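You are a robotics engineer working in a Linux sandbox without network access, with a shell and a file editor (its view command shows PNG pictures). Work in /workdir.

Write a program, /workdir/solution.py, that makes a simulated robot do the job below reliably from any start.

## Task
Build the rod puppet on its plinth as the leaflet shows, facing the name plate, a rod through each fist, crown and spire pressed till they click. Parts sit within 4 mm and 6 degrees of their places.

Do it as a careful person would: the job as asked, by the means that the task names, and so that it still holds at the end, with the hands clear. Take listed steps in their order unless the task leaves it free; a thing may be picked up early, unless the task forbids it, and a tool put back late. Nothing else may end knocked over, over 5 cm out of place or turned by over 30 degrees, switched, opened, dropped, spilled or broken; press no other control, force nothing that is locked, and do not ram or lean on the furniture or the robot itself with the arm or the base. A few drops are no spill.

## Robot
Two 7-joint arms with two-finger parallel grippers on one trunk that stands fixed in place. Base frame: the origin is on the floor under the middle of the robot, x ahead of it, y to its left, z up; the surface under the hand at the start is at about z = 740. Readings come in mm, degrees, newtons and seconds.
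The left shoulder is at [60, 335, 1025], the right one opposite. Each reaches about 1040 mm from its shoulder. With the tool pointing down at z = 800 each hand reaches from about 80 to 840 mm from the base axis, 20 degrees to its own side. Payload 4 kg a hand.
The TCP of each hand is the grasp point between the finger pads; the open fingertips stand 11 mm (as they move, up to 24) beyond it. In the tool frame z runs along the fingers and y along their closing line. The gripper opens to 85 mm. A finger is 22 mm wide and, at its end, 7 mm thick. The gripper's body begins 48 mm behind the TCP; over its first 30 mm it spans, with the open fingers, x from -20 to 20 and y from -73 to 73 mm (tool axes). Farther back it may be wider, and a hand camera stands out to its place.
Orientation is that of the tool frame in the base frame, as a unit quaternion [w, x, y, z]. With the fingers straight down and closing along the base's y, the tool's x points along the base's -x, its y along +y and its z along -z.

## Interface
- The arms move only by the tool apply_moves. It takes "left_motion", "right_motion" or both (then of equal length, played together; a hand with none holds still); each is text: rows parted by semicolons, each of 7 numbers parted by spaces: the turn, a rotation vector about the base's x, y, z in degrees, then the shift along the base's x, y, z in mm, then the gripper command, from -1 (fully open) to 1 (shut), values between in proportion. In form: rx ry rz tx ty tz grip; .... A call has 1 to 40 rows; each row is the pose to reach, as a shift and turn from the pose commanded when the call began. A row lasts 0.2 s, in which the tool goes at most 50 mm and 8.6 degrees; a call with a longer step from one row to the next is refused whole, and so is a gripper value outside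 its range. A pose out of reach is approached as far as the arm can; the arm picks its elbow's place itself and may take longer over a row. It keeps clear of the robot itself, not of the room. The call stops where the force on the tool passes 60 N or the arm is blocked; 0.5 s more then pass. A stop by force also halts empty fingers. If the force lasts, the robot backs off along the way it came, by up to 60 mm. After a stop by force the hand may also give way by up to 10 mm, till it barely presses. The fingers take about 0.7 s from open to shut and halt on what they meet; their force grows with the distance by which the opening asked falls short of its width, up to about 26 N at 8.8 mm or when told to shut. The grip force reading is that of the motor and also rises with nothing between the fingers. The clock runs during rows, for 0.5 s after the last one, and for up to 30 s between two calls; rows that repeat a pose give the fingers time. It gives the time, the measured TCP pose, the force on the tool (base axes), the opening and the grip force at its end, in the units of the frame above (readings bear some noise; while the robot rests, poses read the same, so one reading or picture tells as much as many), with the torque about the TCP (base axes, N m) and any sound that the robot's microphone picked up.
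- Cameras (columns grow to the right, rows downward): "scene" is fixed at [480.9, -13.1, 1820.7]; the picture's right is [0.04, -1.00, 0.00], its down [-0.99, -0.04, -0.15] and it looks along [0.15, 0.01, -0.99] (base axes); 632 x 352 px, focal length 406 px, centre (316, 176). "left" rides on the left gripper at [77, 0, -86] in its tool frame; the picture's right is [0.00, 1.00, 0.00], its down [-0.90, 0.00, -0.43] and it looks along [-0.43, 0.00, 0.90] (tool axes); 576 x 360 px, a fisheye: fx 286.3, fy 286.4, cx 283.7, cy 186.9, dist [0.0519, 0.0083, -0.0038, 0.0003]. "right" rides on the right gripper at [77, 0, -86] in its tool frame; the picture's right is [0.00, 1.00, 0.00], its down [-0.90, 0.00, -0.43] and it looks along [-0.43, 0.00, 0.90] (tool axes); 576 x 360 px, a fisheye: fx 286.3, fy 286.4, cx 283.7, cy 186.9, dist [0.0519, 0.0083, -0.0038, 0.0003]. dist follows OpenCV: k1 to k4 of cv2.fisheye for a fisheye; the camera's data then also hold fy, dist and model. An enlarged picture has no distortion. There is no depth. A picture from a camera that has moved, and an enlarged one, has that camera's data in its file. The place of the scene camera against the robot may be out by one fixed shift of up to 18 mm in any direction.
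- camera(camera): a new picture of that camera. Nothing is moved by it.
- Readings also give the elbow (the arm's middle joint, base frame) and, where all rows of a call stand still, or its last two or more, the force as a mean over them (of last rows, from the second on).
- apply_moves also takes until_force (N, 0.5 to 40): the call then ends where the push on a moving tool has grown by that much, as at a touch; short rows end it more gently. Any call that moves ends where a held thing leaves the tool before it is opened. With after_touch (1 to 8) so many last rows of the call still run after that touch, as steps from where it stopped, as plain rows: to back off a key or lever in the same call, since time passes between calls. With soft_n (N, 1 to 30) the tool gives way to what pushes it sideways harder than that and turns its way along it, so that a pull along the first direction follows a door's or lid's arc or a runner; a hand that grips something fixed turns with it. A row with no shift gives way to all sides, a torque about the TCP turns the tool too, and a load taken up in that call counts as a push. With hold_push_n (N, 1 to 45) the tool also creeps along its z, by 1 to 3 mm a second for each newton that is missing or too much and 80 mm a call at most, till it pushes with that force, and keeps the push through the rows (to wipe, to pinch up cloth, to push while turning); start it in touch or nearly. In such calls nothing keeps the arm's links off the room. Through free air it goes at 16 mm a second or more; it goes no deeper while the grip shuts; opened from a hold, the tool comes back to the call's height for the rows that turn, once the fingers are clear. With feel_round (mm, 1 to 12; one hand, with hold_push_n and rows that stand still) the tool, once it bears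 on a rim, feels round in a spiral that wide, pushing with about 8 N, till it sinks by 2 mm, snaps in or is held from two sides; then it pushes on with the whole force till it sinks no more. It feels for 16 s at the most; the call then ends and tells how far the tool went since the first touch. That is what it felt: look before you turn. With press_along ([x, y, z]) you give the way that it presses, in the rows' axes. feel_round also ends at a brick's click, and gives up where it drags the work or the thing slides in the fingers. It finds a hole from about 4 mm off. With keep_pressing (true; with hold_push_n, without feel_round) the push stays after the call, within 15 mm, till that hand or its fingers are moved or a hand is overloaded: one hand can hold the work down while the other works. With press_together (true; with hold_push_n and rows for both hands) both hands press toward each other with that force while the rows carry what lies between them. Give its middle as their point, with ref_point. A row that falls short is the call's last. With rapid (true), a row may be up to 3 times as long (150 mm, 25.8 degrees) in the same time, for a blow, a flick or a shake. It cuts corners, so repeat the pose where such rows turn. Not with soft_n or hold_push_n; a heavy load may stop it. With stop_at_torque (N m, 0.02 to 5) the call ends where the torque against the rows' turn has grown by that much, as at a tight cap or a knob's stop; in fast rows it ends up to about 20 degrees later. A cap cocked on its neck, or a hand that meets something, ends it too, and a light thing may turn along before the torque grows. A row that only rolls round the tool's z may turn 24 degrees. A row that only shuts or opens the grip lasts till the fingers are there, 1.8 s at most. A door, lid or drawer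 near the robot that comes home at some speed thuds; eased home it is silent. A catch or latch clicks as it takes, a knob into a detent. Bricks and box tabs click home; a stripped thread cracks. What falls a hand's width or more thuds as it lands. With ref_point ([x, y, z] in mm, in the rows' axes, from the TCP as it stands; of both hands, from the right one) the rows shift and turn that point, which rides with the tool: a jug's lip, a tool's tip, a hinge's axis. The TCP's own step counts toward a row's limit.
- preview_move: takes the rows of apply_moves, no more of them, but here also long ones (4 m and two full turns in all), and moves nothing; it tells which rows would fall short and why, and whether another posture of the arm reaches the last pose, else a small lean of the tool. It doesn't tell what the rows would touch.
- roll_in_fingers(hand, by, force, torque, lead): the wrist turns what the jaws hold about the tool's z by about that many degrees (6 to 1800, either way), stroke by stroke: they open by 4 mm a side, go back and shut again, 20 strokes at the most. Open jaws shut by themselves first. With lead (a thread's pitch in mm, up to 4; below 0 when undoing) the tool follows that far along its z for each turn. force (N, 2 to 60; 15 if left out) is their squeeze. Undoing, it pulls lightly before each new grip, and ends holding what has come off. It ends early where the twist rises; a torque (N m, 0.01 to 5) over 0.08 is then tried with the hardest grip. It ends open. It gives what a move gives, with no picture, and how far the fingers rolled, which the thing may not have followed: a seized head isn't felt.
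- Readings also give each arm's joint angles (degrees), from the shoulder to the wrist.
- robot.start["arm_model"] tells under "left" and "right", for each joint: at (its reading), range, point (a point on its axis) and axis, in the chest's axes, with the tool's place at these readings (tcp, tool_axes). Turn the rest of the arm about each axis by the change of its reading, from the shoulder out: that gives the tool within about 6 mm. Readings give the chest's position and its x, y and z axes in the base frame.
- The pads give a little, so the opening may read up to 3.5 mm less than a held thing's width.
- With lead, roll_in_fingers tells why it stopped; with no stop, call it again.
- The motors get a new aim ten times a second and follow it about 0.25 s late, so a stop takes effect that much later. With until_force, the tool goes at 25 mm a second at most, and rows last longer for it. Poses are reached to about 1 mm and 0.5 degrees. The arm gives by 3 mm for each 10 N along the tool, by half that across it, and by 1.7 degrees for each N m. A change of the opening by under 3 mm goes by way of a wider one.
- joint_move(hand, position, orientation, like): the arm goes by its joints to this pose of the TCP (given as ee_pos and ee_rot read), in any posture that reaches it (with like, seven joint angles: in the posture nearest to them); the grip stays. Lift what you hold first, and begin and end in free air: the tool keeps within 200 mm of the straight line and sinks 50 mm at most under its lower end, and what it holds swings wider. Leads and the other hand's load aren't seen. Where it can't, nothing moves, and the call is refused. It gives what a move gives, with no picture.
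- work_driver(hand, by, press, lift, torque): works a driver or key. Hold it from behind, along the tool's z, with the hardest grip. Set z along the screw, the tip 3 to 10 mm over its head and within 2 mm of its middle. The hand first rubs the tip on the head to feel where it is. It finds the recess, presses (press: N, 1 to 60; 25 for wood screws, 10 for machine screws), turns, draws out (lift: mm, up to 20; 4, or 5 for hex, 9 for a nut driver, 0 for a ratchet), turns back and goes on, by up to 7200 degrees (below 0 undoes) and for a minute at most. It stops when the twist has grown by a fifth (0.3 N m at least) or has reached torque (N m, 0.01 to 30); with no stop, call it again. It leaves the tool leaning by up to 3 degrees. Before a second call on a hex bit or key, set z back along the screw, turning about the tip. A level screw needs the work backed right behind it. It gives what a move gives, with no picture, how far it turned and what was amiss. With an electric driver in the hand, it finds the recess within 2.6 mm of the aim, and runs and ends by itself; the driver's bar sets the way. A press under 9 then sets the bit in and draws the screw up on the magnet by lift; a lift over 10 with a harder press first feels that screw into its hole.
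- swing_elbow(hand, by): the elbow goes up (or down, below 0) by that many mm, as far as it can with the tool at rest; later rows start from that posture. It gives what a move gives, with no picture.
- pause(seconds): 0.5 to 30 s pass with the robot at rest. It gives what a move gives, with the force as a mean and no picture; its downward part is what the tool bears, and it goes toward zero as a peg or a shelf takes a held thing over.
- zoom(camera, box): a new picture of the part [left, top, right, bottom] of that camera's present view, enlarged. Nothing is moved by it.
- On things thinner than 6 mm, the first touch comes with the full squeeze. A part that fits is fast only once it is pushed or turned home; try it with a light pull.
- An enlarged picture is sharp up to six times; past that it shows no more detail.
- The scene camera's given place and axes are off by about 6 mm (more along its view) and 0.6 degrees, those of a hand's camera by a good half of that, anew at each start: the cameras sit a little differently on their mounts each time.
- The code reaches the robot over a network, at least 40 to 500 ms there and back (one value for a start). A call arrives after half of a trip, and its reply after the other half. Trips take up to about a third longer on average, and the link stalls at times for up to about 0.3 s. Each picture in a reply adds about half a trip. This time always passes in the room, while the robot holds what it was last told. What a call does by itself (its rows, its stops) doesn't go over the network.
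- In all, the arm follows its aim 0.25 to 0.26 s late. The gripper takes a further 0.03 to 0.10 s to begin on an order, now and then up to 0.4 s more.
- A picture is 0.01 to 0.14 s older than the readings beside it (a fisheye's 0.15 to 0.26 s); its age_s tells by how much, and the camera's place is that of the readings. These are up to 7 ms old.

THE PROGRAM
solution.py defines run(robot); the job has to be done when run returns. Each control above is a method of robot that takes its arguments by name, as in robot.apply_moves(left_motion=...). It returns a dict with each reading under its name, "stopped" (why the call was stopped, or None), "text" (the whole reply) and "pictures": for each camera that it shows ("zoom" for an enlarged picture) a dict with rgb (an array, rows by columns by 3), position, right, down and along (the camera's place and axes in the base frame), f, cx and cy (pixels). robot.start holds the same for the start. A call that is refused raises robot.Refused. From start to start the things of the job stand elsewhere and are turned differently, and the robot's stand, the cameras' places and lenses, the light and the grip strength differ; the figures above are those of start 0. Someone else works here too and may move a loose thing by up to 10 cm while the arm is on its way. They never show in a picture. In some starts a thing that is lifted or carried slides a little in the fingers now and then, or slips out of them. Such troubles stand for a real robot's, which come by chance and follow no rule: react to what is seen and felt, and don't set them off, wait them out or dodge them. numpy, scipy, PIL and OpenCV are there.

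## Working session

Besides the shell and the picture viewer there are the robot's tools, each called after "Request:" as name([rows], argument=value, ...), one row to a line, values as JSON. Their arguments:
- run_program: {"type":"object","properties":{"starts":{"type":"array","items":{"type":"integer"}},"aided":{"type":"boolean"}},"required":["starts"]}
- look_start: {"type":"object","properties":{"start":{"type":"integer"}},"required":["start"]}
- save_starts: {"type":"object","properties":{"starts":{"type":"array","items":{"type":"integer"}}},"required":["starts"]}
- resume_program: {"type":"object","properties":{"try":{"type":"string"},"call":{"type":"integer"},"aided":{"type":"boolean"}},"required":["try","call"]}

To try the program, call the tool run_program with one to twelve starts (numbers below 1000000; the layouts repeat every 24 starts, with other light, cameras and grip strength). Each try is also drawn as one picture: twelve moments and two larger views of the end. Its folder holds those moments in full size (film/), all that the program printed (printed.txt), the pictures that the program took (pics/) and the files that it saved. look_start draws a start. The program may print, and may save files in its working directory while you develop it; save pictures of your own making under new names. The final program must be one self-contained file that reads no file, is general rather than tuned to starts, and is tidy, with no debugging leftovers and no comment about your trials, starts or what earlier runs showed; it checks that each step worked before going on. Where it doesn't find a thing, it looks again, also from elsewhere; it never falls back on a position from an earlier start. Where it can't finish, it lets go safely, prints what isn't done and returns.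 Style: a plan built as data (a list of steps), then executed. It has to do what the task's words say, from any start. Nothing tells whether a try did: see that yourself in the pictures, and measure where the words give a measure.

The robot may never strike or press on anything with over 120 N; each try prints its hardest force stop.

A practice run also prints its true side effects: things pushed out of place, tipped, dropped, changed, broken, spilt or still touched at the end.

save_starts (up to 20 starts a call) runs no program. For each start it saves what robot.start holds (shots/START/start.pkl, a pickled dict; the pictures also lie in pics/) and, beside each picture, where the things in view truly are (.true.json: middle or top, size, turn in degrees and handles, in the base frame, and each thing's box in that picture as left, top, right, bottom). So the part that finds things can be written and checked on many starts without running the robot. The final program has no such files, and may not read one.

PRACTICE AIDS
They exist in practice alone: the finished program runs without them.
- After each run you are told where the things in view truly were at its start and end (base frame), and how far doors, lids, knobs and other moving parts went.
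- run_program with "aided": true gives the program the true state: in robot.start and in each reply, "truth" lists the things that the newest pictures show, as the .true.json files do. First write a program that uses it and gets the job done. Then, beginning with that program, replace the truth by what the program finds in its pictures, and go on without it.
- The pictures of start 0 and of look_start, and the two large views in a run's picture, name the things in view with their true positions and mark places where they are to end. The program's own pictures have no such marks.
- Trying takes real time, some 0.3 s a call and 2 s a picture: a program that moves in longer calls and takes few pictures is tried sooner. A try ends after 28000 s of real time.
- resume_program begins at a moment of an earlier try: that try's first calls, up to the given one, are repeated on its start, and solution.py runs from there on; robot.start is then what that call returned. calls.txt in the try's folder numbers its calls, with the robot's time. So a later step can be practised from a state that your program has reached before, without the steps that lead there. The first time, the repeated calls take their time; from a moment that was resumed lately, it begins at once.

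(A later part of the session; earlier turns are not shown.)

```bash
cd /workdir; cat src/00_head.py src/10_geom.py src/20_shapes.py src/25_models.py
```

```text
"""Builds the rod puppet on its plinth, in the order of the leaflet.

The job is the list PLAN at the end of this file.  Every step finds its part by fitting a model of
it to pictures of the hand cameras, plans a grasp that is clear and in reach at both ends, lines the
part up under the eyes of both hands, feels it home and checks in new pictures that it sits.

Lengths are in mm, angles in degrees, forces in N.  A pose is a 4 x 4 matrix.
"""
import contextlib
import itertools
import math
from dataclasses import dataclass, field
from functools import cached_property, lru_cache

import cv2
import numpy as np
from scipy import ndimage
from scipy.sparse.csgraph import dijkstra
from scipy.spatial import ConvexHull
from scipy.spatial.transform import Rotation


# ---------------------------------------------------------------------------------------- geometry

X, Y, Z = np.eye(3)
norm = np.linalg.norm


def unit(v):
    v = np.asarray(v, float)
    return v / np.sqrt(np.einsum("...i,...i->...", v, v) + 1e-24)[..., None]


def rot(vector):
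    """Rotation matrices of rotation vectors."""
    return Rotation.from_rotvec(vector, degrees=True).as_matrix()


def rotvec(matrix):
    return Rotation.from_matrix(matrix).as_rotvec(degrees=True)


def pose(position=(0, 0, 0), rotation=np.eye(3)):
    position, rotation = np.asarray(position, float), np.asarray(rotation, float)
    T = np.zeros(np.broadcast_shapes(position.shape[:-1], rotation.shape[:-2]) + (4, 4))
    T[..., :3, :3], T[..., :3, 3], T[..., 3, 3] = rotation, position, 1
    return T


def inv(T):
    back = np.swapaxes(T[..., :3, :3], -1, -2)
    return pose(-(back @ T[..., :3, 3:])[..., 0], back)


def place(T, points):
    """Points of a frame in the outer frame; a stack of poses gives a stack of results."""
    points = np.asarray(points, float)
    shift = T[..., :3, 3] if points.ndim == 1 else T[..., None, :3, 3]
    return points @ np.swapaxes(T[..., :3, :3], -1, -2) + shift


def shifted(T, by):
    return pose(T[..., :3, 3] + by, T[..., :3, :3])


def turned(T, vector, about):
    """The pose turned by a rotation vector about a point."""
    R = rot(vector)
    return pose(about - R @ about, R) @ T


def axes_from(z, y):
    """Rotations with this z axis and a y axis as near to y as can be."""
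    z = unit(z)
    x = unit(np.cross(y, z))
    return np.stack([x, np.cross(z, x), z * np.ones_like(x)], -1)


def swing(a, b):
    """The shortest rotation vector that turns direction a into direction b."""
    across = np.cross(a, b)
    if norm(across) < 1e-9:
        across = 1e-9 * np.cross(a, [0.6, 0.48, 0.64])
    return across / norm(across) * math.degrees(math.atan2(norm(across), np.dot(a, b)))


def angle(a, b):
    return np.degrees(np.arccos(np.clip(np.sum(unit(a) * unit(b), -1), -1, 1)))


def heading(azimuth, elevation=0.0):
    a, e = np.radians(azimuth), np.radians(elevation)
    return np.stack(np.broadcast_arrays(np.cos(e) * np.cos(a), np.cos(e) * np.sin(a), np.sin(e)), -1)


def between(A, B, shares):
    """Poses on the straight way from A to B."""
    shares = np.asarray(shares, float)[:, None]
    turn = rot(shares * rotvec(B[:3, :3] @ A[:3, :3].T))
    return pose(A[:3, 3] + shares * (B[:3, 3] - A[:3, 3]), turn @ A[:3, :3])


def gap(A, B):
    """Distance and angle between two poses."""
    return norm(A[:3, 3] - B[:3, 3]), norm(rotvec(A[:3, :3] @ B[:3, :3].T))


# ------------------------------------------------------------------------------- models of the things

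TABLE_Z = 740.0
BLUE, WOOD, RED, GOLD, GREEN, WHITE, BLACK, BROWN, CANE, SEEN = (1 << i for i in range(10))

_angles = np.linspace(0, 2 * np.pi, 48, endpoint=False)
CIRCLE = np.stack([np.cos(_angles), np.sin(_angles)], 1)
SQUARE = np.array([[1, 1], [-1, 1], [-1, -1], [1, -1.0]])


def stack(section, levels, colour, at=np.eye(4)):
    """A solid of scaled copies of a section.  A level is (z, half width[, half depth[, y]]).  The colour
    is one for all, one for each band between levels, or a function of x, y and z."""
    levels = np.array([(*level, level[-1], 0)[:4] if len(level) == 2 else (*level, 0)[:4] for level in levels], float)
    levels = np.vstack([levels[0] * [1, 0, 0, 1], levels, levels[-1] * [1, 0, 0, 1]])
    rings = levels[:, None, :1] * Z + levels[:, None, 3:] * Y + (section * levels[:, None, 1:3]) @ [X, Y]
    if callable(colour):
        return place(at, rings), colour(*np.moveaxis(rings[:-1] + rings[1:], -1, 0) / 2)
    bands = np.pad(np.broadcast_to(colour, len(levels) - 3), 1, "edge")
    return place(at, rings), np.repeat(bands[:, None], len(section), 1)


def lathe(levels, colour, x=0.0, y=0.0):
    return stack(CIRCLE, levels, colour, pose([x, y, 0]))


def block(x, y, half_x, half_y, bottom, top, colour):
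    return stack(SQUARE, [(bottom, half_x, half_y), (top, half_x, half_y)], colour, pose([x, y, 0]))


def limb(a, b, radius_a, radius_b, colour):
    """A tapered rod with round ends."""
    a, b = np.array(a, float), np.array(b, float)
    arc = np.radians([80, 60, 40, 20, 0])
    levels = [(-radius_a * np.sin(t), radius_a * np.cos(t)) for t in arc]
    levels += [(norm(b - a) + radius_b * np.sin(t), radius_b * np.cos(t)) for t in arc[::-1]]
    return stack(CIRCLE[::2], levels, colour, pose(a, rot(swing(Z, unit(b - a)))))


def flat_below(solid):
    return np.maximum(solid[0], [-np.inf, -np.inf, 0]), solid[1]


def drum(bottom, top, radius, fillet):
    """Levels of a cylinder with rounded rims."""
    arc = np.radians([0, 30, 60, 90])
    return ([(bottom + fillet * (1 - np.cos(t)), radius - fillet * (1 - np.sin(t))) for t in arc]
            + [(top - fillet * (1 - np.cos(t)), radius - fillet * (1 - np.sin(t))) for t in arc[::-1]])


def tenon(half_x, half_y, length, colour=WOOD):
    return stack(SQUARE, [(-length, half_x - 1, half_y - 1), (2 - length, half_x, half_y), (1, half_x, half_y)], colour)


def hole(section, x, y, z, half_x, half_y=None, facing=1):
    """The rim of a hole in a level face that looks up (1) or down (-1)."""
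    rim = np.c_[section * [half_x, half_y or half_x] + [x, y], np.full(len(section), z)]
    return np.vstack([rim, rim[:1]]), np.tile(facing * Z, (len(rim), 1))


def paint(solid, spots):
    """A painted line on an upright solid of round section, through spots given as (degrees from its front, z)."""
    rings = solid[0][1:-1]
    spots = np.vstack([np.linspace(a, b, 4, endpoint=False) for a, b in zip(spots, spots[1:])] + [spots[-1]])
    cells = [np.interp(spots[:, 1], rings[:, 0, 2], np.arange(len(rings))), (spots[:, 0] - 90) / 7.5]
    line = np.stack([ndimage.map_coordinates(rings[..., k], cells, order=1, mode="grid-wrap") for k in range(3)], 1)
    return line, unit(line[1:] * [1, 1, 0])


class Shape:
    """A rigid thing's edges, coloured surface and distance field, in its own frame."""

    def __init__(self, solids, lines=(), cell=1.0):
        self.solids, self.lines, self.cell = solids, lines, cell
        corners = np.vstack([rings.reshape(-1, 3) for rings, _ in solids])
        self.low, self.high = corners.min(0), corners.max(0)
        self.centre = (self.low + self.high) / 2
        self.radius = norm(corners - self.centre, axis=1).max()
        self.bulk = ConvexHull(corners).area
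        self.round = all(np.ptp(norm(rings[..., :2], axis=-1), axis=1).max() < 1e-6 and rings.shape[1] > 4
                         for rings, _ in solids)
        self.landmarks = np.outer([self.low[2], self.high[2]], Z) if self.round else corners[::len(corners) // 11]

    @staticmethod
    def _faces(rings):
        after = np.roll(rings, -1, 1)
        return np.cross(after[1:] - rings[:-1], rings[1:] - after[:-1]) / 2

    @cached_property
    def edges(self):
        """Short pieces of edge: middle, run, the normals of both faces, whether it shows as a line
        inside the outline, and its colour."""
        found = []

        def add(a, b, n1, n2, colour, painted):
            colour, painted = (np.broadcast_to(v, a.shape[:-1]).ravel() for v in (colour, painted))
            a, b, n1, n2 = (v.reshape(-1, 3) for v in (a, b, n1, n2))
            bend = np.sum(n1 * n2, 1)
            keep = ((bend < 0.9999) | painted) & (norm(b - a, axis=1) > 1e-3)
            found.append(np.c_[a, b, n1, n2, (bend < 0.72) | painted, colour][keep])

        for rings, colours in self.solids:
            normals = unit(self._faces(rings))
            add(rings[1:-1], np.roll(rings, -1, 1)[1:-1], normals[:-1], normals[1:],
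                colours[:-1] | colours[1:], (colours[:-1] & colours[1:] == 0).all(1, keepdims=True))
            add(rings[:-1], rings[1:], np.roll(normals, 1, 1), normals, colours, False)
        for line, normals in self.lines:
            add(line[:-1], line[1:], normals, normals, 0, True)
        found = np.vstack(found)
        counts = np.ceil(norm(found[:, 3:6] - found[:, :3], axis=1) / self.cell).astype(int)
        share = np.concatenate([(np.arange(n) + 0.5) for n in counts])[:, None]
        found = np.repeat(found, counts, 0)
        run = (found[:, 3:6] - found[:, :3]) / np.repeat(counts, counts)[:, None]
        return (found[:, :3] + share * run, run, found[:, 6:9], found[:, 9:12],
                found[:, 12] > 0, found[:, 13].astype(int))

    @cached_property
    def _skin(self):
        """Random points, normals and colours, evenly and densely spread over every solid."""
        rng, rows = np.random.default_rng(0), []
        for rings, colours in self.solids:
            faces = self._faces(rings)
            area = norm(faces, axis=-1)
            picks = rng.choice(area.size, int(area.sum() * 9 / self.cell ** 2), p=area.ravel() / area.sum())
            i, j = np.divmod(picks, area.shape[1])
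            k = (j + 1) % area.shape[1]
            w0, w1 = (norm(rings[n, k] - rings[n, j], axis=1) for n in (i, i + 1))
            r, s = rng.random((2, len(i)))
            t = (r * (w0 + w1) / (w0 + np.sqrt(w0 ** 2 + r * (w1 ** 2 - w0 ** 2))))[:, None]
            near, far = ((1 - s[:, None]) * rings[n, j] + s[:, None] * rings[n, k] for n in (i, i + 1))
            rows.append(np.c_[(1 - t) * near + t * far, unit(faces[i, j]), colours[i, j]])
        return rng.permutation(np.vstack(rows))

    @cached_property
    def _field(self):
        origin = self.low - 12 * self.cell
        size = np.ceil((self.high - origin) / self.cell).astype(int) + 13
        points = self._skin[:, :3]
        cells = tuple(np.rint((points - origin) / self.cell).astype(int).T)
        owner = np.full(size, -1, np.int32)
        owner[cells] = np.arange(len(points))
        nearest = owner[tuple(ndimage.distance_transform_edt(owner < 0, return_distances=False, return_indices=True))]
        grid = origin + self.cell * np.moveaxis(np.indices(size), 0, -1)
        distance = norm(grid - points[nearest], axis=-1)
        distance[owner >= 0] = 0
        inside = ndimage.binary_erosion(ndimage.binary_fill_holes(owner >= 0), np.ones((3, 3, 3)))
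        return origin, np.where(inside, -distance - self.cell, distance).astype(np.float32)

    def distance(self, points):
        """Distance of points from the surface; negative inside."""
        origin, values = self._field
        cells = np.clip(np.rint((points - origin) / self.cell), 0, np.array(values.shape) - 1).astype(int)
        near = values[cells[..., 0], cells[..., 1], cells[..., 2]]
        beyond = norm(points - origin - cells * self.cell, axis=-1)
        return np.where(beyond > self.cell, np.hypot(near, beyond) + 0.3 * np.minimum(near, beyond), near)

    @cached_property
    def surface(self):
        """Points, normals and colours of the outer surface, in random order."""
        skin = self._skin[:20000]
        skin = skin[self.distance(skin[:, :3]) > -0.5]
        return skin[:, :3], skin[:, 3:6], skin[:, 6].astype(int)

    @cached_property
    def cloud(self):
        """Surface points about 4 mm apart."""
        points = self.surface[0]
        return points[np.unique(np.rint(points / (4 * self.cell)), axis=0, return_index=True)[1]]


# The puppet's frame has its origin on the plinth at the centre hole and its back towards +y.  A part's
# origin is where it rests on the part below: the foot of its bore or the root of its tenon.

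SHOULDER, ELBOW, FIST = np.array([28, 0, 53.2]), np.array([44, 0, -30.0]), np.array([0, -50, 0.0])
WING_SLOT = np.array([0, 30, 39.8])
TRAY_HEIGHT = 20.0

PLINTH = Shape([block(0, -14, 98, 66, -30, 0, BROWN), block(0, -80, 28, 0.4, -23.5, -6.5, GOLD | CANE | BLACK)],
               [hole(CIRCLE, 0, 0, 0, 5.4), hole(CIRCLE, 72, -50, 0, 3.5), hole(CIRCLE, -72, -50, 0, 3.5)], cell=2)

CENTRE_ROD = Shape([lathe([(0, 3.4), (3, 4.9), (221, 4.9), (224, 3.4)], CANE)])

HAND_ROD = Shape([lathe([(0, 1.5), (3, 3), (179, 3)], CANE),
                  lathe([(177.3, 4.2), (179.2, 6.5), (196.7, 6.5), (201, 3)], RED)])

SKIRT = Shape([lathe([(0, 33), (2, 34), (30, 29.5), (93, 20.1), (95, 19.3)], WHITE | WOOD | CANE)],
              [hole(CIRCLE, 0, 0, 95, 5.6), hole(CIRCLE, 0, 0, 0, 5.6, facing=-1)])

BELT = Shape([lathe([(0, 19.1), (2, 21.1), (12, 21.1), (14, 19.1)], RED)],
             [hole(CIRCLE, 0, 0, 14, 5.4), hole(CIRCLE, 0, 0, 0, 5.4, facing=-1)])

COLLAR = Shape([lathe([(0, 16.2), (0.7, 16.8), (8, 16.8), (11, 13)], GOLD)],
               [hole(CIRCLE, 0, 0, 11, 5.4), hole(CIRCLE, 0, 0, 0, 5.4, facing=-1)])

TORSO = Shape([stack(np.sign(CIRCLE) * abs(CIRCLE) ** 0.82,
                     [(0, 17, 13), (8, 16.7, 12.7), (16, 17.8, 12.8), (23, 22.1, 13.7), (29, 27.4, 14.5), (35, 33.9, 15.1),
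                      (42, 37.6, 15.3), (48, 37.8, 14.4), (52.5, 37.1, 13.2), (SHOULDER[2], 36.5, 12.6)],
                     lambda x, y, z: np.where((y < 0) & (z - 2 * abs(x) > 22), GREEN | WHITE | GOLD, GREEN)),
               lathe([(52, 13), (59.3, 13), (60, 12.5)], GREEN | WHITE),
               block(0, 23.5, 10, 13.5, 22, WING_SLOT[2], GREEN)],
              [hole(CIRCLE, 0, 0, 60, 5.4), hole(CIRCLE, 0, 0, 0, 5.4, facing=-1), hole(SQUARE, *WING_SLOT, 6.5, 3.2),
               hole(SQUARE, *SHOULDER, 3.4), hole(SQUARE, *SHOULDER * [-1, 1, 1], 3.4)])

_wing_half = np.array([(13.4, 0), (20.6, 4), (29.3, 11), (35.2, 19), (40.7, 29), (44.3, 39), (45.1, 49), (43.5, 52.3),
                       (41.3, 53.3), (36, 54), (33.4, 58.4), (32.7, 63), (31, 68), (29, 68.9), (24, 68), (16.5, 73),
                       (13.3, 78), (6.7, 86)])
WING = Shape([stack(np.vstack([_wing_half, [0, 92.3], _wing_half[::-1] * [-1, 1]]) - [0, 40],
                    [(-4, 0.975), (-3.7, 0.993), (-2.9, 1), (2.9, 1), (3.7, 0.993), (4, 0.975)],
                    [GOLD | RED | GREEN] + [GOLD] * 3 + [GOLD | RED | GREEN], pose([0, 0, 40], rot(X * 90))),
              tenon(6, 2.5, 14)])


def _hair(x, y, z):
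    beyond = np.degrees(np.arctan2(abs(x), -y)) - np.interp(z, [14, 16, 20, 30, 42, 48, 52], [220, 132, 107, 85, 68, 47, -40])
    return np.where(beyond > -8, BLACK, 0) | np.where((beyond < 8) | (z > 56.5), WHITE, 0)


_skull = stack(CIRCLE, [(0, 9.7), (0.5, 10), (11, 10), (14, 10.2, 12.2, -1.8), (17, 11.1, 14.4, -3), (21, 13.2, 18.4, -1.5),
                        (27, 16, 20.3, 0.8), (34, 17.8, 20.2, 2), (41, 18.2, 19.9, 1), (48, 17.8, 18.9, 0.5),
                        (53, 16.3, 17.5, 0.3), (56, 14.8, 16, 0.1)], _hair)
_features = [[(0, 50.2), (25, 48.5), (47, 48), (60, 45.5), (68, 41), (72, 33), (76, 30)],
             [(102, 27), (107, 20), (132, 16), (180, 15)],
             [(11, 36), (21, 38.3), (32, 39.4), (57, 39.6), (42, 36.3), (27, 35.2), (11, 36)],
             [(0, 22.8), (15, 23), (36, 22.4), (28, 20), (15, 18.6), (0, 18.4)]]
HEAD = Shape([_skull,
              limb([0, -17.8, 37], [0, -24.9, 27.2], 2, 2.4, WHITE),
              *(limb([x, 3.3, 33], [x, 3.3, 26.8], 3, 3, BLACK | GOLD) for x in (-16.6, 16.6)),
              lathe([(55, 4.5), (64, 4.5), (66, 3.2)], WOOD)],
             [hole(CIRCLE, 0, 0, 0, 5.3, facing=-1),
              *(paint(_skull, np.multiply(line, [side, 1])) for side in (-1, 1) for line in _features)])

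CROWN = Shape([lathe([(0, 18.5), (1.5, 21), (7, 21), (9.2, 19), (16, 19.4), (22, 18), (27, 13.5), (30, 8.5)],
                     [GOLD] + [GOLD | RED] * 5 + [GOLD]),
               lathe([(29, 3.5), (37, 3.5), (39, 2.3)], WOOD)],
              [hole(CIRCLE, 0, 0, 0, 4.8, facing=-1)])

SPIRE = Shape([lathe([(0, 9), (10, 9), (12.5, 6.4), (17, 7.4), (24, 4.3), (32, 1.1)], RED)])

UPPER_ARM = Shape([flat_below(limb([0, 0, 4.8], [17.2, 0, 4.4], 7.8, 7, GREEN)),
                   limb([17.2, 0, 4.4], [21.7, 0, -11], 7, 6.2, GREEN),
                   lathe(drum(-17, -11, 7.7, 1), GOLD, x=22.3),
                   limb([23.2, 0, -17], [28.1, 0, -37.7], 6, 6.1, WHITE),
                   limb([28.1, 0, -37.7], [38, 0, -37.7], 6.1, 5.4, WHITE),
                   lathe(drum(ELBOW[2] - 15, ELBOW[2], 8.5, 1.3), WHITE, x=ELBOW[0]),
                   tenon(3, 3, 14)],
                  [hole(SQUARE, *ELBOW, 3.4), hole(SQUARE, *ELBOW - 15 * Z, 3.4, facing=-1)])

FOREARM = Shape([lathe(drum(0, 13, 8, 2), WHITE),
                 limb([0, -2, 6.5], [0, -40, 6.5], 6.3, 4.7, WHITE),
                 stack(CIRCLE, drum(33, 38.7, 6.2, 1), GOLD, pose([0, 0, 6.5], rot(X * 90))),
                 lathe(drum(1.5, 11.5, 9, 2.3), WHITE, y=FIST[1]),
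                 *(limb([3.9 * k, -58, 7.2], [4.4 * k, 3.7 * abs(k) - 66.5, 9], 2, 1.5, WHITE) for k in (-1.2, -0.4, 0.4, 1.2)),
                 tenon(3, 3, 14)],
                [hole(CIRCLE, *FIST + 11.5 * Z, 5.2), hole(CIRCLE, *FIST + 1.5 * Z, 5.2, facing=-1)])

BODY_TRAY = Shape([block(0, 0, 115, 70, 0, TRAY_HEIGHT, WOOD),
                   lathe([(19, 13), (62, 13), (62, 5.6), (TRAY_HEIGHT, 5.6)], WOOD, 85, 42)], cell=2)

LIMB_TRAY = Shape([block(0, 0, 115, 85, 0, TRAY_HEIGHT, WOOD),
                   *(lathe([(19, 10), (59, 10), (59, 3.6), (TRAY_HEIGHT, 3.6)], WOOD, x, 62) for x in (-85, -20)),
                   *(stack(SQUARE, [(19, 7), (top, 7), (top, 3.5), (top - 15, 3.5)], WOOD, pose([x, y, 0]))
                     for x, y, top in ((-85, 0, 37.5), (-25, 0, 37.5), (38, 45, 72), (38, -35, 72)))], cell=1.5)

LEAFLET = Shape([stack(np.array([(0, 0), (210, 0), (150, 263), (0, 6.0)]), [(-210, 1), (210, 1)], WHITE,
                       pose(rotation=np.stack([Y, Z, X], 1)))], cell=5)

# The places for the parts on their trays.
HOMES = {CENTRE_ROD: (BODY_TRAY, [(85, 42, 20)]), TORSO: (BODY_TRAY, [(-61, -37, 20)]),
         WING: (BODY_TRAY, [(-65, 42, 20)]), HEAD: (BODY_TRAY, [(44, -38, 20)]),
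         HAND_ROD: (LIMB_TRAY, [(-85, 62, 20), (-20, 62, 20)]),
         FOREARM: (LIMB_TRAY, [(-85, 0, 37.5), (-25, 0, 37.5)]),
         UPPER_ARM: (LIMB_TRAY, [(38, 45, 72), (38, -35, 72)])}
```

```bash
cd /workdir; cat src/30_kin.py src/40_vision.py
```

```text
# -------------------------------------------------------------------------------------- kinematics

UPPER_LINK, LOWER_LINK, WRIST_TO_TCP = 420.8, 314.4, 309.6
SWIVELS = np.arange(-60, 101, 10.0)


def _spin(axis, degrees):
    """Rotations about the y (1) or z (2) axis."""
    c, s = np.cos(np.radians(degrees)), np.sin(np.radians(degrees))
    i, j = (axis + 1) % 3, (axis + 2) % 3
    R = np.zeros(np.shape(degrees) + (3, 3))
    R[..., axis, axis], R[..., i, i], R[..., j, j], R[..., j, i], R[..., i, j] = 1, c, c, s, -s
    return R


def _zyz(R):
    return np.degrees(np.stack([np.arctan2(R[..., 1, 2], R[..., 0, 2]),
                                np.arccos(np.clip(R[..., 2, 2], -1, 1)),
                                np.arctan2(R[..., 2, 1], -R[..., 2, 0])], -1))


def wrap(degrees):
    return (degrees + 180) % 360 - 180


class Chain:
    """An arm as ball shoulder, hinged elbow and ball wrist: near enough to plan postures with."""

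    def __init__(self, model, chest):
        points, axes = np.array(model["point"]), np.array(model["axis"])
        self.shoulder = np.array([*points[0, :2], 0.0]) + chest
        self.outward = np.sign(points[0, 1])
        self.limits = np.array(model["range"])
        along = {0: Z, 2: points[3] - points[1], 4: points[5] - points[3], 6: points[6] - points[5]}
        self.signs = np.array([np.sign(axes[i] @ along[i]) if i in along else 1 for i in range(7)])
        self.flange = np.eye(3)
        bare = self.forward(np.array(model["at"]))[0][:3, :3]
        self.flange = rot(Z * round(rotvec(bare.T @ np.array(model["tool_axes"]).T)[2] / 90) * 90)

    def forward(self, q):
        """Tool pose, elbow and wrist at these joint angles."""
        a = q * self.signs
        R = _spin(2, a[..., 0]) @ _spin(1, a[..., 1]) @ _spin(2, a[..., 2])
        elbow = self.shoulder + UPPER_LINK * R[..., 2]
        R = R @ _spin(1, a[..., 3])
        wrist = elbow + LOWER_LINK * R[..., 2]
        R = R @ _spin(2, a[..., 4]) @ _spin(1, a[..., 5]) @ _spin(2, a[..., 6]) @ self.flange
        return pose(wrist + WRIST_TO_TCP * R[..., 2], R), elbow, wrist

    def postures(self, T):
        """Joint angles [..., posture, 7] for every elbow swivel and either bend of the wrist."""
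        T = T[..., None, :, :]
        span = T[..., :3, 3] - WRIST_TO_TCP * T[..., :3, 2] - self.shoulder
        d = np.clip(norm(span, axis=-1, keepdims=True), 150, UPPER_LINK + LOWER_LINK - 0.01)
        along = unit(span)
        up = unit(Z - along * along[..., 2:])
        side = np.cross(up, along) * self.outward
        foot = (UPPER_LINK ** 2 - LOWER_LINK ** 2 + d ** 2) / (2 * d)
        swivel = np.radians(SWIVELS)[:, None]
        elbow = foot * along + np.sqrt(UPPER_LINK ** 2 - foot ** 2) * (np.cos(swivel) * up + np.sin(swivel) * side)
        fore = d * along - elbow
        hinge = np.cross(elbow, fore)
        wrist = _zyz(np.swapaxes(axes_from(fore, hinge), -1, -2) @ T[..., :3, :3] @ self.flange.T)
        q = np.concatenate([_zyz(axes_from(elbow, hinge)), angle(elbow, fore)[..., None], wrist], -1)
        flipped = q * [1, 1, 1, 1, 1, -1, 1] + [0, 0, 0, 0, 180, 0, 180]
        return wrap(np.concatenate([q, flipped], -2) * self.signs)

    def strain(self, q):
        """0 for an easy posture, growing towards joint limits and singular postures; inf past them."""
        room = np.minimum(q - self.limits[:, 0], self.limits[:, 1] - q)
        cost = np.sum(np.clip(1 - room / [25, 20, 25, 30, 30, 20, 30], 0, None) ** 2, -1) * 3
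        cost += 4 * np.clip(1 - abs(q[..., 5]) / 40, 0, None) ** 2 + 3 * np.clip(1 - q[..., 1] / 25, 0, None) ** 2
        cost += 2 * (q[..., 4] / 150) ** 4 + 8 * np.clip(1 - q[..., 3] / 45, 0, None) ** 2
        return np.where(room.min(-1) < 5, np.inf, cost)


# ------------------------------------------------------------------------------------------ vision

@dataclass(eq=False)
class Body:
    """A thing in the room; its pose is None while it isn't known."""
    name: str
    shape: Shape
    pose: np.ndarray = None

    @property
    def centre(self):
        return place(self.pose, self.shape.centre)

    def distance(self, points):
        return self.shape.distance((points - self.pose[:3, 3]) @ self.pose[:3, :3])


def camera_pose(picture):
    R = np.stack([picture["right"], picture["down"], picture["along"]], 1)
    return pose(picture["position"], Rotation.from_matrix(R).as_matrix())


def to_pixels(lens, eye, points):
    """Pixel indices of points in a camera with this lens at this pose."""
    T = inv(eye).astype(points.dtype)
    x, y, z = T[:3, :3] @ points.reshape(-1, 3).T + T[:3, 3:]
    if lens.get("model") == "fisheye":
        r = np.sqrt(x * x + y * y + 1e-12)
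        t = np.arctan2(r, z)
        k1, k2, k3, k4 = map(float, lens["dist"])
        s = np.minimum(t, 1.5) ** 2
        scale = t * (1 + s * (k1 + s * (k2 + s * (k3 + s * k4)))) / r
    else:
        scale = 1 / np.maximum(z, 1e-3)
    return np.stack([lens["cx"] - 0.5 + lens["f"] * x * scale,
                     lens["cy"] - 0.5 + lens.get("fy", lens["f"]) * y * scale], -1).reshape(*points.shape[:-1], 2)


# Each colour as a line from its lit to its shaded look: log red/green, log green/blue and log
# brightness, all against those of the table top.
PALETTE = [(BLUE, (0, 0, 0.2), (0.03, 0.03, -0.7)), (WOOD, (0.26, 0.37, 0.55), (0.33, 0.5, -0.4)),
           (RED, (0.55, 0.11, 0.35), (1.0, 0.16, -0.2)), (RED, (0.9, 0.12, -0.9), (1.35, 0.25, -0.3)),
           (GOLD, (0.31, 0.62, 0.45), (0.42, 1.3, 0)), (GOLD, (0.38, 0.8, -0.4), (0.5, 1.3, -0.5)),
           (GREEN, (-0.08, 0.22, -0.1), (-0.28, 0.4, -0.6)), (GREEN, (-0.18, 0.35, -0.8), (0.12, 0.56, -0.9)),
           (WHITE, (0.16, 0.17, 0.75), (0.27, 0.35, -0.15)), (BLACK, (0.17, 0.12, -0.45), (0.22, 0.2, -1.4)),
           (BROWN, (0.48, 0.3, 0), (0.64, 0.6, -0.4)), (BROWN, (0.55, 0.35, -0.7), (0.7, 0.55, -1.1)),
           (CANE, (0.28, 0.48, 0.4), (0.37, 0.7, -0.5))]


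def tone(rgb):
    r, g, b = np.moveaxis(np.log(np.asarray(rgb, np.float32) + 8), -1, 0)
    return np.stack([r - g, g - b, (r + g + b) / 3], -1)


def colour_table(table_tone):
    """For every rgb // 4, the colours that it may be under the light that gives the table this tone."""
    scale = np.array([0.05, 0.07, 0.3], np.float32)
    tones = (tone(np.indices((64,) * 3).reshape(3, -1).T * 4 + 1.5) - table_tone.astype(np.float32)) / scale
    misses = []
    for _, lit, shaded in PALETTE:
        start, run = np.float32(lit) / scale, np.float32(np.subtract(shaded, lit)) / scale
        misses.append(norm(tones - start - np.clip((tones - start) @ run / (run @ run), 0, 1)[:, None] * run, axis=1))
    likely = np.array(misses) < np.minimum(np.min(misses, 0) + 0.7, 5)
    bits = np.array([colour for colour, _, _ in PALETTE], np.uint16)[:, None]
    return (np.bitwise_or.reduce(likely * bits) | np.uint16(SEEN)).reshape(64, 64, 64)


class View:
    """A picture with its camera and the spheres of the robot that stood in its way."""

    def __init__(self, picture, camera, screens):
        self.lens, self.rgb, self.camera = picture, picture["rgb"], camera
        self.size = np.array(self.rgb.shape[1::-1])
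        self.given = camera_pose(picture)
        self.pose = self.given @ camera.correction
        corner = angle(self.ray([-0.5, -0.5]), self.ray(self.size / 2)) + 8
        rays = screens[:, :3] - self.eye
        spans = np.degrees(np.arcsin(np.minimum(screens[:, 3] / norm(rays, axis=1), 1)))
        self.screens = screens[angle(rays, self.ray(self.size / 2)) < corner + spans]

    @property
    def eye(self):
        return self.pose[:3, 3]

    def ray(self, pixel):
        """The rough direction in which a pixel looks."""
        offset = (np.asarray(pixel) - [self.lens["cx"], self.lens["cy"]]) / self.lens["f"]
        depth = norm(offset) / np.tan(norm(offset) + 1e-9) if self.lens.get("model") == "fisheye" else 1
        return self.pose[:3, :3] @ unit([*offset, depth + 1e-9])

    def project(self, points):
        return to_pixels(self.lens, self.pose, points)

    def holds(self, pixels, border=0):
        inside = (pixels >= border) & (pixels <= self.size - 1 - border)
        return inside[..., 0] & inside[..., 1]

    def table_tones(self):
        spots = np.stack(np.meshgrid(np.arange(520, 880, 12), np.arange(-520, 450, 12), TABLE_Z), -1).reshape(-1, 3)
        pixels = np.rint(self.project(spots)).astype(int)
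        columns, rows = pixels[self.holds(pixels)].T
        return tone(self.rgb[rows, columns])

    @cached_property
    def colours(self):
        """The colours that each pixel may be; 0 where the robot covers it."""
        r, g, b = np.moveaxis(cv2.GaussianBlur(self.rgb, (0, 0), 0.7) // 4, -1, 0)
        colours = self.camera.colour_table[r, g, b]
        for x, y, z, radius in self.screens:
            ray = np.array([x, y, z]) - self.eye
            if angle(ray, self.pose[:3, 2]) + math.degrees(radius / norm(ray)) < 80:
                rim = self.project(np.array([x, y, z]) + 1.1 * radius * CIRCLE[::4] @ axes_from(ray, [0.6, 0.48, 0.64]).T[:2])
                cv2.fillConvexPoly(colours, np.rint(rim).astype(np.int32), 0)
        return colours

    def colours_without(self, bodies):
        """The pixels' colours, but 0 where one of these bodies accounts for them.  Wood only loses
        its colour, as other things may lie on it; the printed leaflet may show any colour."""
        covered = np.zeros(self.colours.shape, np.uint16)
        for body in bodies:
            for rings, colours in body.shape.solids:
                corners = place(body.pose, rings.reshape(-1, 3))
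                own = SEEN if body.shape is LEAFLET else int(np.bitwise_or.reduce(colours, None))
                if body.shape is LEAFLET:
                    corners = place(body.pose, LEAFLET.cloud)
                corners = corners[angle(corners - self.eye, self.pose[:3, 2]) < 70]
                if len(corners) > 2:
                    hull = cv2.convexHull(np.rint(self.project(corners)).astype(np.int32))
                    x, y, width, height = cv2.boundingRect(hull)
                    patch = covered[max(y - 3, 0):max(y + height + 3, 0), max(x - 3, 0):max(x + width + 3, 0)]
                    if patch.size:
                        solid, hull = np.zeros_like(patch), hull - [max(x - 3, 0), max(y - 3, 0)]
                        patch |= cv2.polylines(cv2.fillConvexPoly(solid, hull, own), [hull], True, own, 4)
        wooden = covered & (WOOD | BROWN)
        return (self.colours & ~wooden) * (self.colours & (covered ^ wooden) == 0)


def sample(image, pixels):
    """The image's values at the nearest pixels; 0 outside."""
    flat = np.clip(pixels, -9, 2000).astype(np.float32).reshape(-1, pixels.shape[-2], 2)
    return np.concatenate([cv2.remap(image, flat[i:i + 30000], None, cv2.INTER_NEAREST)
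                           for i in range(0, len(flat), 30000)]).reshape(pixels.shape[:-1])


def hidden(points, eye, bodies, screens, graze=0.1):
    """Which of the points a body or a sphere (x, y, z, radius) hides from the eye."""
    rays, length = unit(eye - points), norm(eye - points, axis=1)
    covered = np.zeros(len(points), bool)
    if len(screens):
        centres = screens[:, :3] - eye
        along = -rays @ centres.T
        covered = np.any((np.sum(centres ** 2, 1) - along ** 2 < screens[:, 3] ** 2)
                         & (along > 0) & (along < length[:, None] + 0.5 * screens[:, 3]), 1)
    for body in bodies:
        centre, reach = body.centre - eye, body.shape.radius + graze
        along = length + rays @ centre
        live = np.flatnonzero(~covered & (along > -reach) & (centre @ centre - (rays @ centre) ** 2 < reach ** 2))
        gone = np.maximum(along[live] - reach, 0)
        while len(live):
            free = body.distance(points[live] + gone[:, None] * rays[live])
            hit = free < graze
            covered[live[hit]] = True
            gone = gone + np.maximum(free, 0.7 * body.shape.cell)
            on = ~hit & (gone < np.minimum(along[live] + reach, length[live]))
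            live, gone = live[on], gone[on]
    return covered


def outline(body, view, bodies, count=350):
    """Points on the edges of a body that show in a view, their outward normals across the line of
    sight, their colours, and the length of edge that each stands for."""
    middle, run, n1, n2, line, colour = body.shape.edges
    sight = unit(place(inv(body.pose), view.eye) - middle)
    a, b = np.einsum("ij,ij->i", n1, sight), np.einsum("ij,ij->i", n2, sight)
    rim = a * b < 0
    pick = np.flatnonzero(rim | line & (np.minimum(a, b) > 0.02))
    pick = pick[view.holds(view.project(place(body.pose, middle[pick])), 4)]
    if len(pick) < 5:
        return (), (), (), 0
    length = np.cumsum(norm(np.cross(run[pick], sight[pick]), axis=1))
    pick = pick[np.unique(np.searchsorted(length, (np.arange(count) + 0.5) * length[-1] / count))]
    outward = unit(n1[pick] + n2[pick])
    across = unit(np.cross(run[pick], sight[pick]))
    across *= np.where(np.sum(across * outward, 1) < 0, -1, 1)[:, None]
    off = np.where(rim[pick, None], across, outward + 0.5 * sight[pick]) * 1.5 * body.shape.cell
    seen = pick[keep := ~hidden(place(body.pose, middle[pick] + off), view.eye, bodies, view.screens)]
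    return (place(body.pose, middle[seen]), across[keep] @ body.pose[:3, :3].T,
            np.where(rim[seen], colour[seen], 0), length[-1] / len(pick))


GAMMA = 1.8
LIGHT = (np.arange(256, dtype=np.float32) / 255) ** GAMMA


def smooth(rows, width):
    return cv2.GaussianBlur(rows, (2 * math.ceil(2.5 * width) + 1, 1), width, borderType=cv2.BORDER_REPLICATE)


class Probe:
    """The edge strengths of a picture along short lines across a body's outline."""
    SAMPLES = 81

    def __init__(self, body, view, bodies, reach):
        self.points, self.normals, colours, self.piece = outline(body, view, bodies)
        if not len(self.points):
            return
        self.pixels, self.rim = view.project(self.points), colours > 0
        self.across = view.project(self.points + self.normals) - self.pixels
        run = unit(view.project(self.points + np.cross(self.normals, unit(view.eye - self.points))) - self.pixels)
        pixel = 1 / np.median(norm(self.across, axis=1))
        self.blur = max(0.15, 0.8 * pixel)
        self.offsets = np.linspace(-1, 1, self.SAMPLES) * (max(reach, 4 * self.blur) + 3 * self.blur)
        self.step = self.offsets[1] - self.offsets[0]
        lines = self.pixels[:, None] + self.offsets[:, None] * self.across[:, None]
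        light = sum(LIGHT[cv2.remap(view.rgb, (lines + k * run[:, None]).astype(np.float32), None, cv2.INTER_LINEAR,
                                    borderMode=cv2.BORDER_REPLICATE)] for k in (-2.2, -0.7, 0.7, 2.2)) / 4
        width = max(1.2 * pixel / self.step, 0.8)
        slope = np.gradient(smooth(light, width), axis=1) * 2.5 * math.hypot(width, 0.9 * pixel / self.step)
        r, g, b = np.moveaxis(slope / (GAMMA * (smooth(light, 4 * width) + 0.05)), -1, 0)
        self.slope = np.sqrt(((r + g + b) / 3) ** 2 + 0.45 * ((r - g) ** 2 + (g - b) ** 2 + (b - r) ** 2))
        self.strength = self.slope / (self.slope + 0.12)
        own = (sample(view.colours, lines) & colours[:, None] > 0).astype(np.float32)
        span = max(1, round(1.5 * self.blur / self.step))
        own = np.pad(ndimage.uniform_filter1d(own, 2 * span + 1, axis=1), ((0, 0), (2 * span, 2 * span)), "edge")
        within, without = own[:, :self.SAMPLES], own[:, -self.SAMPLES:]
        self.fitting = np.where(colours[:, None] > 0, 0.25 + 0.75 * within * (1 - 0.5 * without), 0.7)

    def levers(self, about):
        """How far each point moves along its normal for a shift (mm) and a turn (degrees)."""
        return np.c_[self.normals, np.radians(np.cross(self.points - about, self.normals))]

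    def peaks(self, width):
        """For each line the offset and strength of the likeliest edge."""
        s = self.slope
        is_peak = (s[:, 1:-1] >= s[:, :-2]) & (s[:, 1:-1] > s[:, 2:])
        merit = is_peak * (self.strength * self.fitting)[:, 1:-1] / (1 + (self.offsets[1:-1] / width) ** 2)
        rows, k = np.arange(len(s)), merit.argmax(1) + 1
        a, b, c = s[rows, k - 1], s[rows, k], s[rows, k + 1]
        offset = self.offsets[k] + self.step * np.clip((a - c) / (2 * np.minimum(a - 2 * b + c, -1e-9)), -1, 1)
        trust = np.clip((b - 0.025) / 0.1, 0, 1) * np.minimum(1.6 * self.fitting[rows, k], 1)
        return offset, trust * is_peak[rows, k - 1]


@dataclass
class Fit:
    """How well a fitted body matches the pictures: the share of its outline that lies on edges, the
    length of outline in sight, and the information on its shift and turn about its centre.  'errors'
    are its rows of a square root of the covariance of all that was fitted together."""
    match: float
    length: float
    information: np.ndarray
    errors: np.ndarray
    centre: np.ndarray

    def errors_at(self, point):
        return self.errors[:3] + lever(point - self.centre) @ self.errors[3:]


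def lever(arm):
    """The matrix that tells how a small turn moves the end of an arm."""
    return np.radians(np.cross(np.eye(3), arm)).T


def nudged(T, change, about):
    return shifted(turned(T, change[3:], about), change[:3])


def spread(shift, turn, axes=np.eye(3), arm=np.zeros(3)):
    """A square root of the covariance of a shift and a turn whose deviations lie along these axes,
    for a centre that lies at the end of an arm from the pivot."""
    return np.block([[axes * shift, lever(arm) @ axes * turn], [np.zeros((3, 3)), axes * turn]])


def coarse_fit(bodies, views, everything, root, rng):
    """The shift and turn within a spread by which the bodies' outlines gather the most edge, and how much."""
    shape = bodies[0].shape
    reach = float(np.clip(2.5 * (norm(root[:3], 2) + 0.012 * shape.radius * norm(root[3:], 2)), 2, 6 + 6 * shape.cell))
    probes = [p for body in bodies for view in views if len((p := Probe(body, view, everything, reach)).points)]
    if not probes:
        return np.zeros(6), 0.0
    levers = np.vstack([p.levers(bodies[0].centre) / p.step for p in probes]) @ root
    strength = np.vstack([p.strength * p.fitting for p in probes])
    strength -= strength.mean(1, keepdims=True)
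    strength[:, [0, -1]] = 0
    rows = np.arange(len(levers))[::max(1, len(levers) // 300)]
    tries = rng.normal(size=(1500, 6)) * rng.uniform(0.1, 1.2, (1500, 1))
    for blur, jitter in ((4, 0.35), (3, 0.2), (2, 0.1), (1, 0.05), (0.7, 0)):
        columns = np.clip(tries @ levers[rows].T + Probe.SAMPLES / 2, 0, Probe.SAMPLES - 1).astype(int)
        soft = smooth(ndimage.maximum_filter1d(strength[rows], int(blur + 1), axis=1), blur)
        score = soft[np.arange(len(rows)), columns].mean(1) - 0.002 * np.sum(tries ** 2, 1)
        best = tries[np.argsort(-score)[:25]]
        tries = np.vstack([best, np.repeat(best, 30, 0) + jitter * rng.normal(size=(750, 6))])
    return root @ best[0], score.max()


def fit(spreads, views, others=(), play=0.5):
    """Fits the poses of bodies, each within its spread, to the edges in the views.  Every camera may
    be out of place by about the play, so that bodies seen together are placed truly against each other,
    and every outline may be swollen by about the blur."""
    bodies = list(spreads)
    everything = bodies + [b for b in others if b not in spreads]
    rng = np.random.default_rng(0)
    movers = bodies + list(views)
    pivots = [b.shape.centre for b in bodies] + [np.zeros(3)] * len(views)
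    roots = [*spreads.values()] + [spread(play, 0.14 * play)] * len(views)
    starts, blocks = [m.pose for m in movers], np.arange(6 * len(movers)).reshape(-1, 6)
    for share in (1, 0.35):
        for body in bodies:
            body.pose = nudged(body.pose, coarse_fit([body], views, everything, spreads[body] * share, rng)[0], body.centre)
        for view in views if play > 1 else ():
            root = spread([play, play, 0], 0, axes_from(bodies[0].centre - view.eye, view.pose[:3, 1]))
            view.pose = shifted(view.pose, -coarse_fit(bodies, [view], everything, root * share, rng)[0][:3])
    for width in (1.0, 0.6, 0.4, 0.3):
        H, g, tally = np.zeros((blocks.size,) * 2), np.zeros(blocks.size), np.zeros((len(bodies), 2))
        for mover, pivot, root, start, own in zip(movers, pivots, roots, starts, blocks):
            drift = np.r_[place(mover.pose, pivot) - place(start, pivot), rotvec(mover.pose[:3, :3] @ start[:3, :3].T)]
            H[np.ix_(own, own)] = np.linalg.inv(root @ root.T)
            g[own] = -H[np.ix_(own, own)] @ drift
        for (i, body), (k, view) in itertools.product(enumerate(bodies), enumerate(views, len(bodies))):
            probe = Probe(body, view, everything, 3 * width)
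            if len(probe.points):
                tolerance = max(width, 1.5 * probe.blur)
                offset, trust = probe.peaks(tolerance)
                J = np.zeros((len(offset), len(g)))
                J[:, blocks[i]], J[:, blocks[k]] = probe.levers(body.centre), -probe.levers(view.eye)
                weight = trust / (1 + (offset / tolerance) ** 2) ** 2 * probe.piece / 6 / probe.blur ** 2
                swell, firmness = weight * probe.rim, weight @ probe.rim + probe.blur ** -2
                H += J.T @ (J * weight[:, None]) - np.outer(swell @ J, swell @ J) / firmness
                g += J.T @ (offset * weight) - (swell @ J) * (swell @ offset) / firmness
                tally[i] += probe.piece * np.array([np.sum(trust * (abs(offset) < 0.3 + 1.5 * probe.blur)), len(trust)])
        for mover, pivot, change in zip(movers, pivots, np.linalg.solve(H, g).reshape(-1, 6)):
            mover.pose = nudged(mover.pose, change, place(mover.pose, pivot))
    for view, start in zip(views, starts[len(bodies):]):
        view.fitted, view.pose = view.pose, start
    errors = np.linalg.cholesky(np.linalg.inv(H))
    return {body: Fit(on_edges / max(length, 1e-9), length, H[np.ix_(own, own)], errors[own], body.centre)
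            for body, (on_edges, length), own in zip(bodies, tally, blocks)}


def calibrate(body, sightings):
    """Sets the cameras' corrections and the pose of a level body so that they agree best with
    sightings, each a view and the pose and fit that the body had in that view alone."""
    cameras = list(dict.fromkeys(view.camera for view, _, _ in sightings))
    sigmas = np.r_[100, 100, 1.5, 0.1, 0.1, 30, np.tile(np.repeat([4, 0.5], 3), len(cameras))]
    prior = np.r_[0, 0, TABLE_Z - body.shape.low[2] - body.pose[2, 3], swing(body.pose[:3, 2], Z), np.concatenate(
        [np.r_[-c.correction[:3, 3], -rotvec(c.correction[:3, :3])] for c in cameras])]
    rows = []
    for view, seen, found in sightings:
        J, R, sight = np.zeros((6, len(sigmas))), view.pose[:3, :3], body.centre - view.eye
        k = 6 + 6 * cameras.index(view.camera)
        J[:, :6], J[:, k:k + 6] = np.eye(6), -spread(1, 1, R, sight)
        miss = np.r_[place(seen, body.shape.centre) - body.centre, rotvec(seen[:3, :3] @ body.pose[:3, :3].T)]
        bias = spread(norm(sight) * np.array([5e-4, 5e-4, 3e-3]), [0.4, 0.4, 0.06], axes_from(sight, R[:, 1]))
        rows.append((J, miss, np.linalg.inv(np.linalg.inv(found.information) + bias @ bias.T)))
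    change, trust = None, np.ones(len(rows))
    for _ in range(6):
        H = np.diag(sigmas ** -2.0) + sum(t * J.T @ W @ J for t, (J, _, W) in zip(trust, rows))
        change = np.linalg.solve(H, prior / sigmas ** 2 + sum(t * J.T @ W @ miss for t, (J, miss, W) in zip(trust, rows)))
        trust = np.array([1 / (1 + (J @ change - miss) @ W @ (J @ change - miss) / 12) for J, miss, W in rows])
    body.pose = nudged(body.pose, change[:6], body.centre)
    for camera, own in zip(cameras, change[6:].reshape(-1, 6)):
        camera.correction = camera.correction @ pose(own[:3], rot(own[3:]))
```

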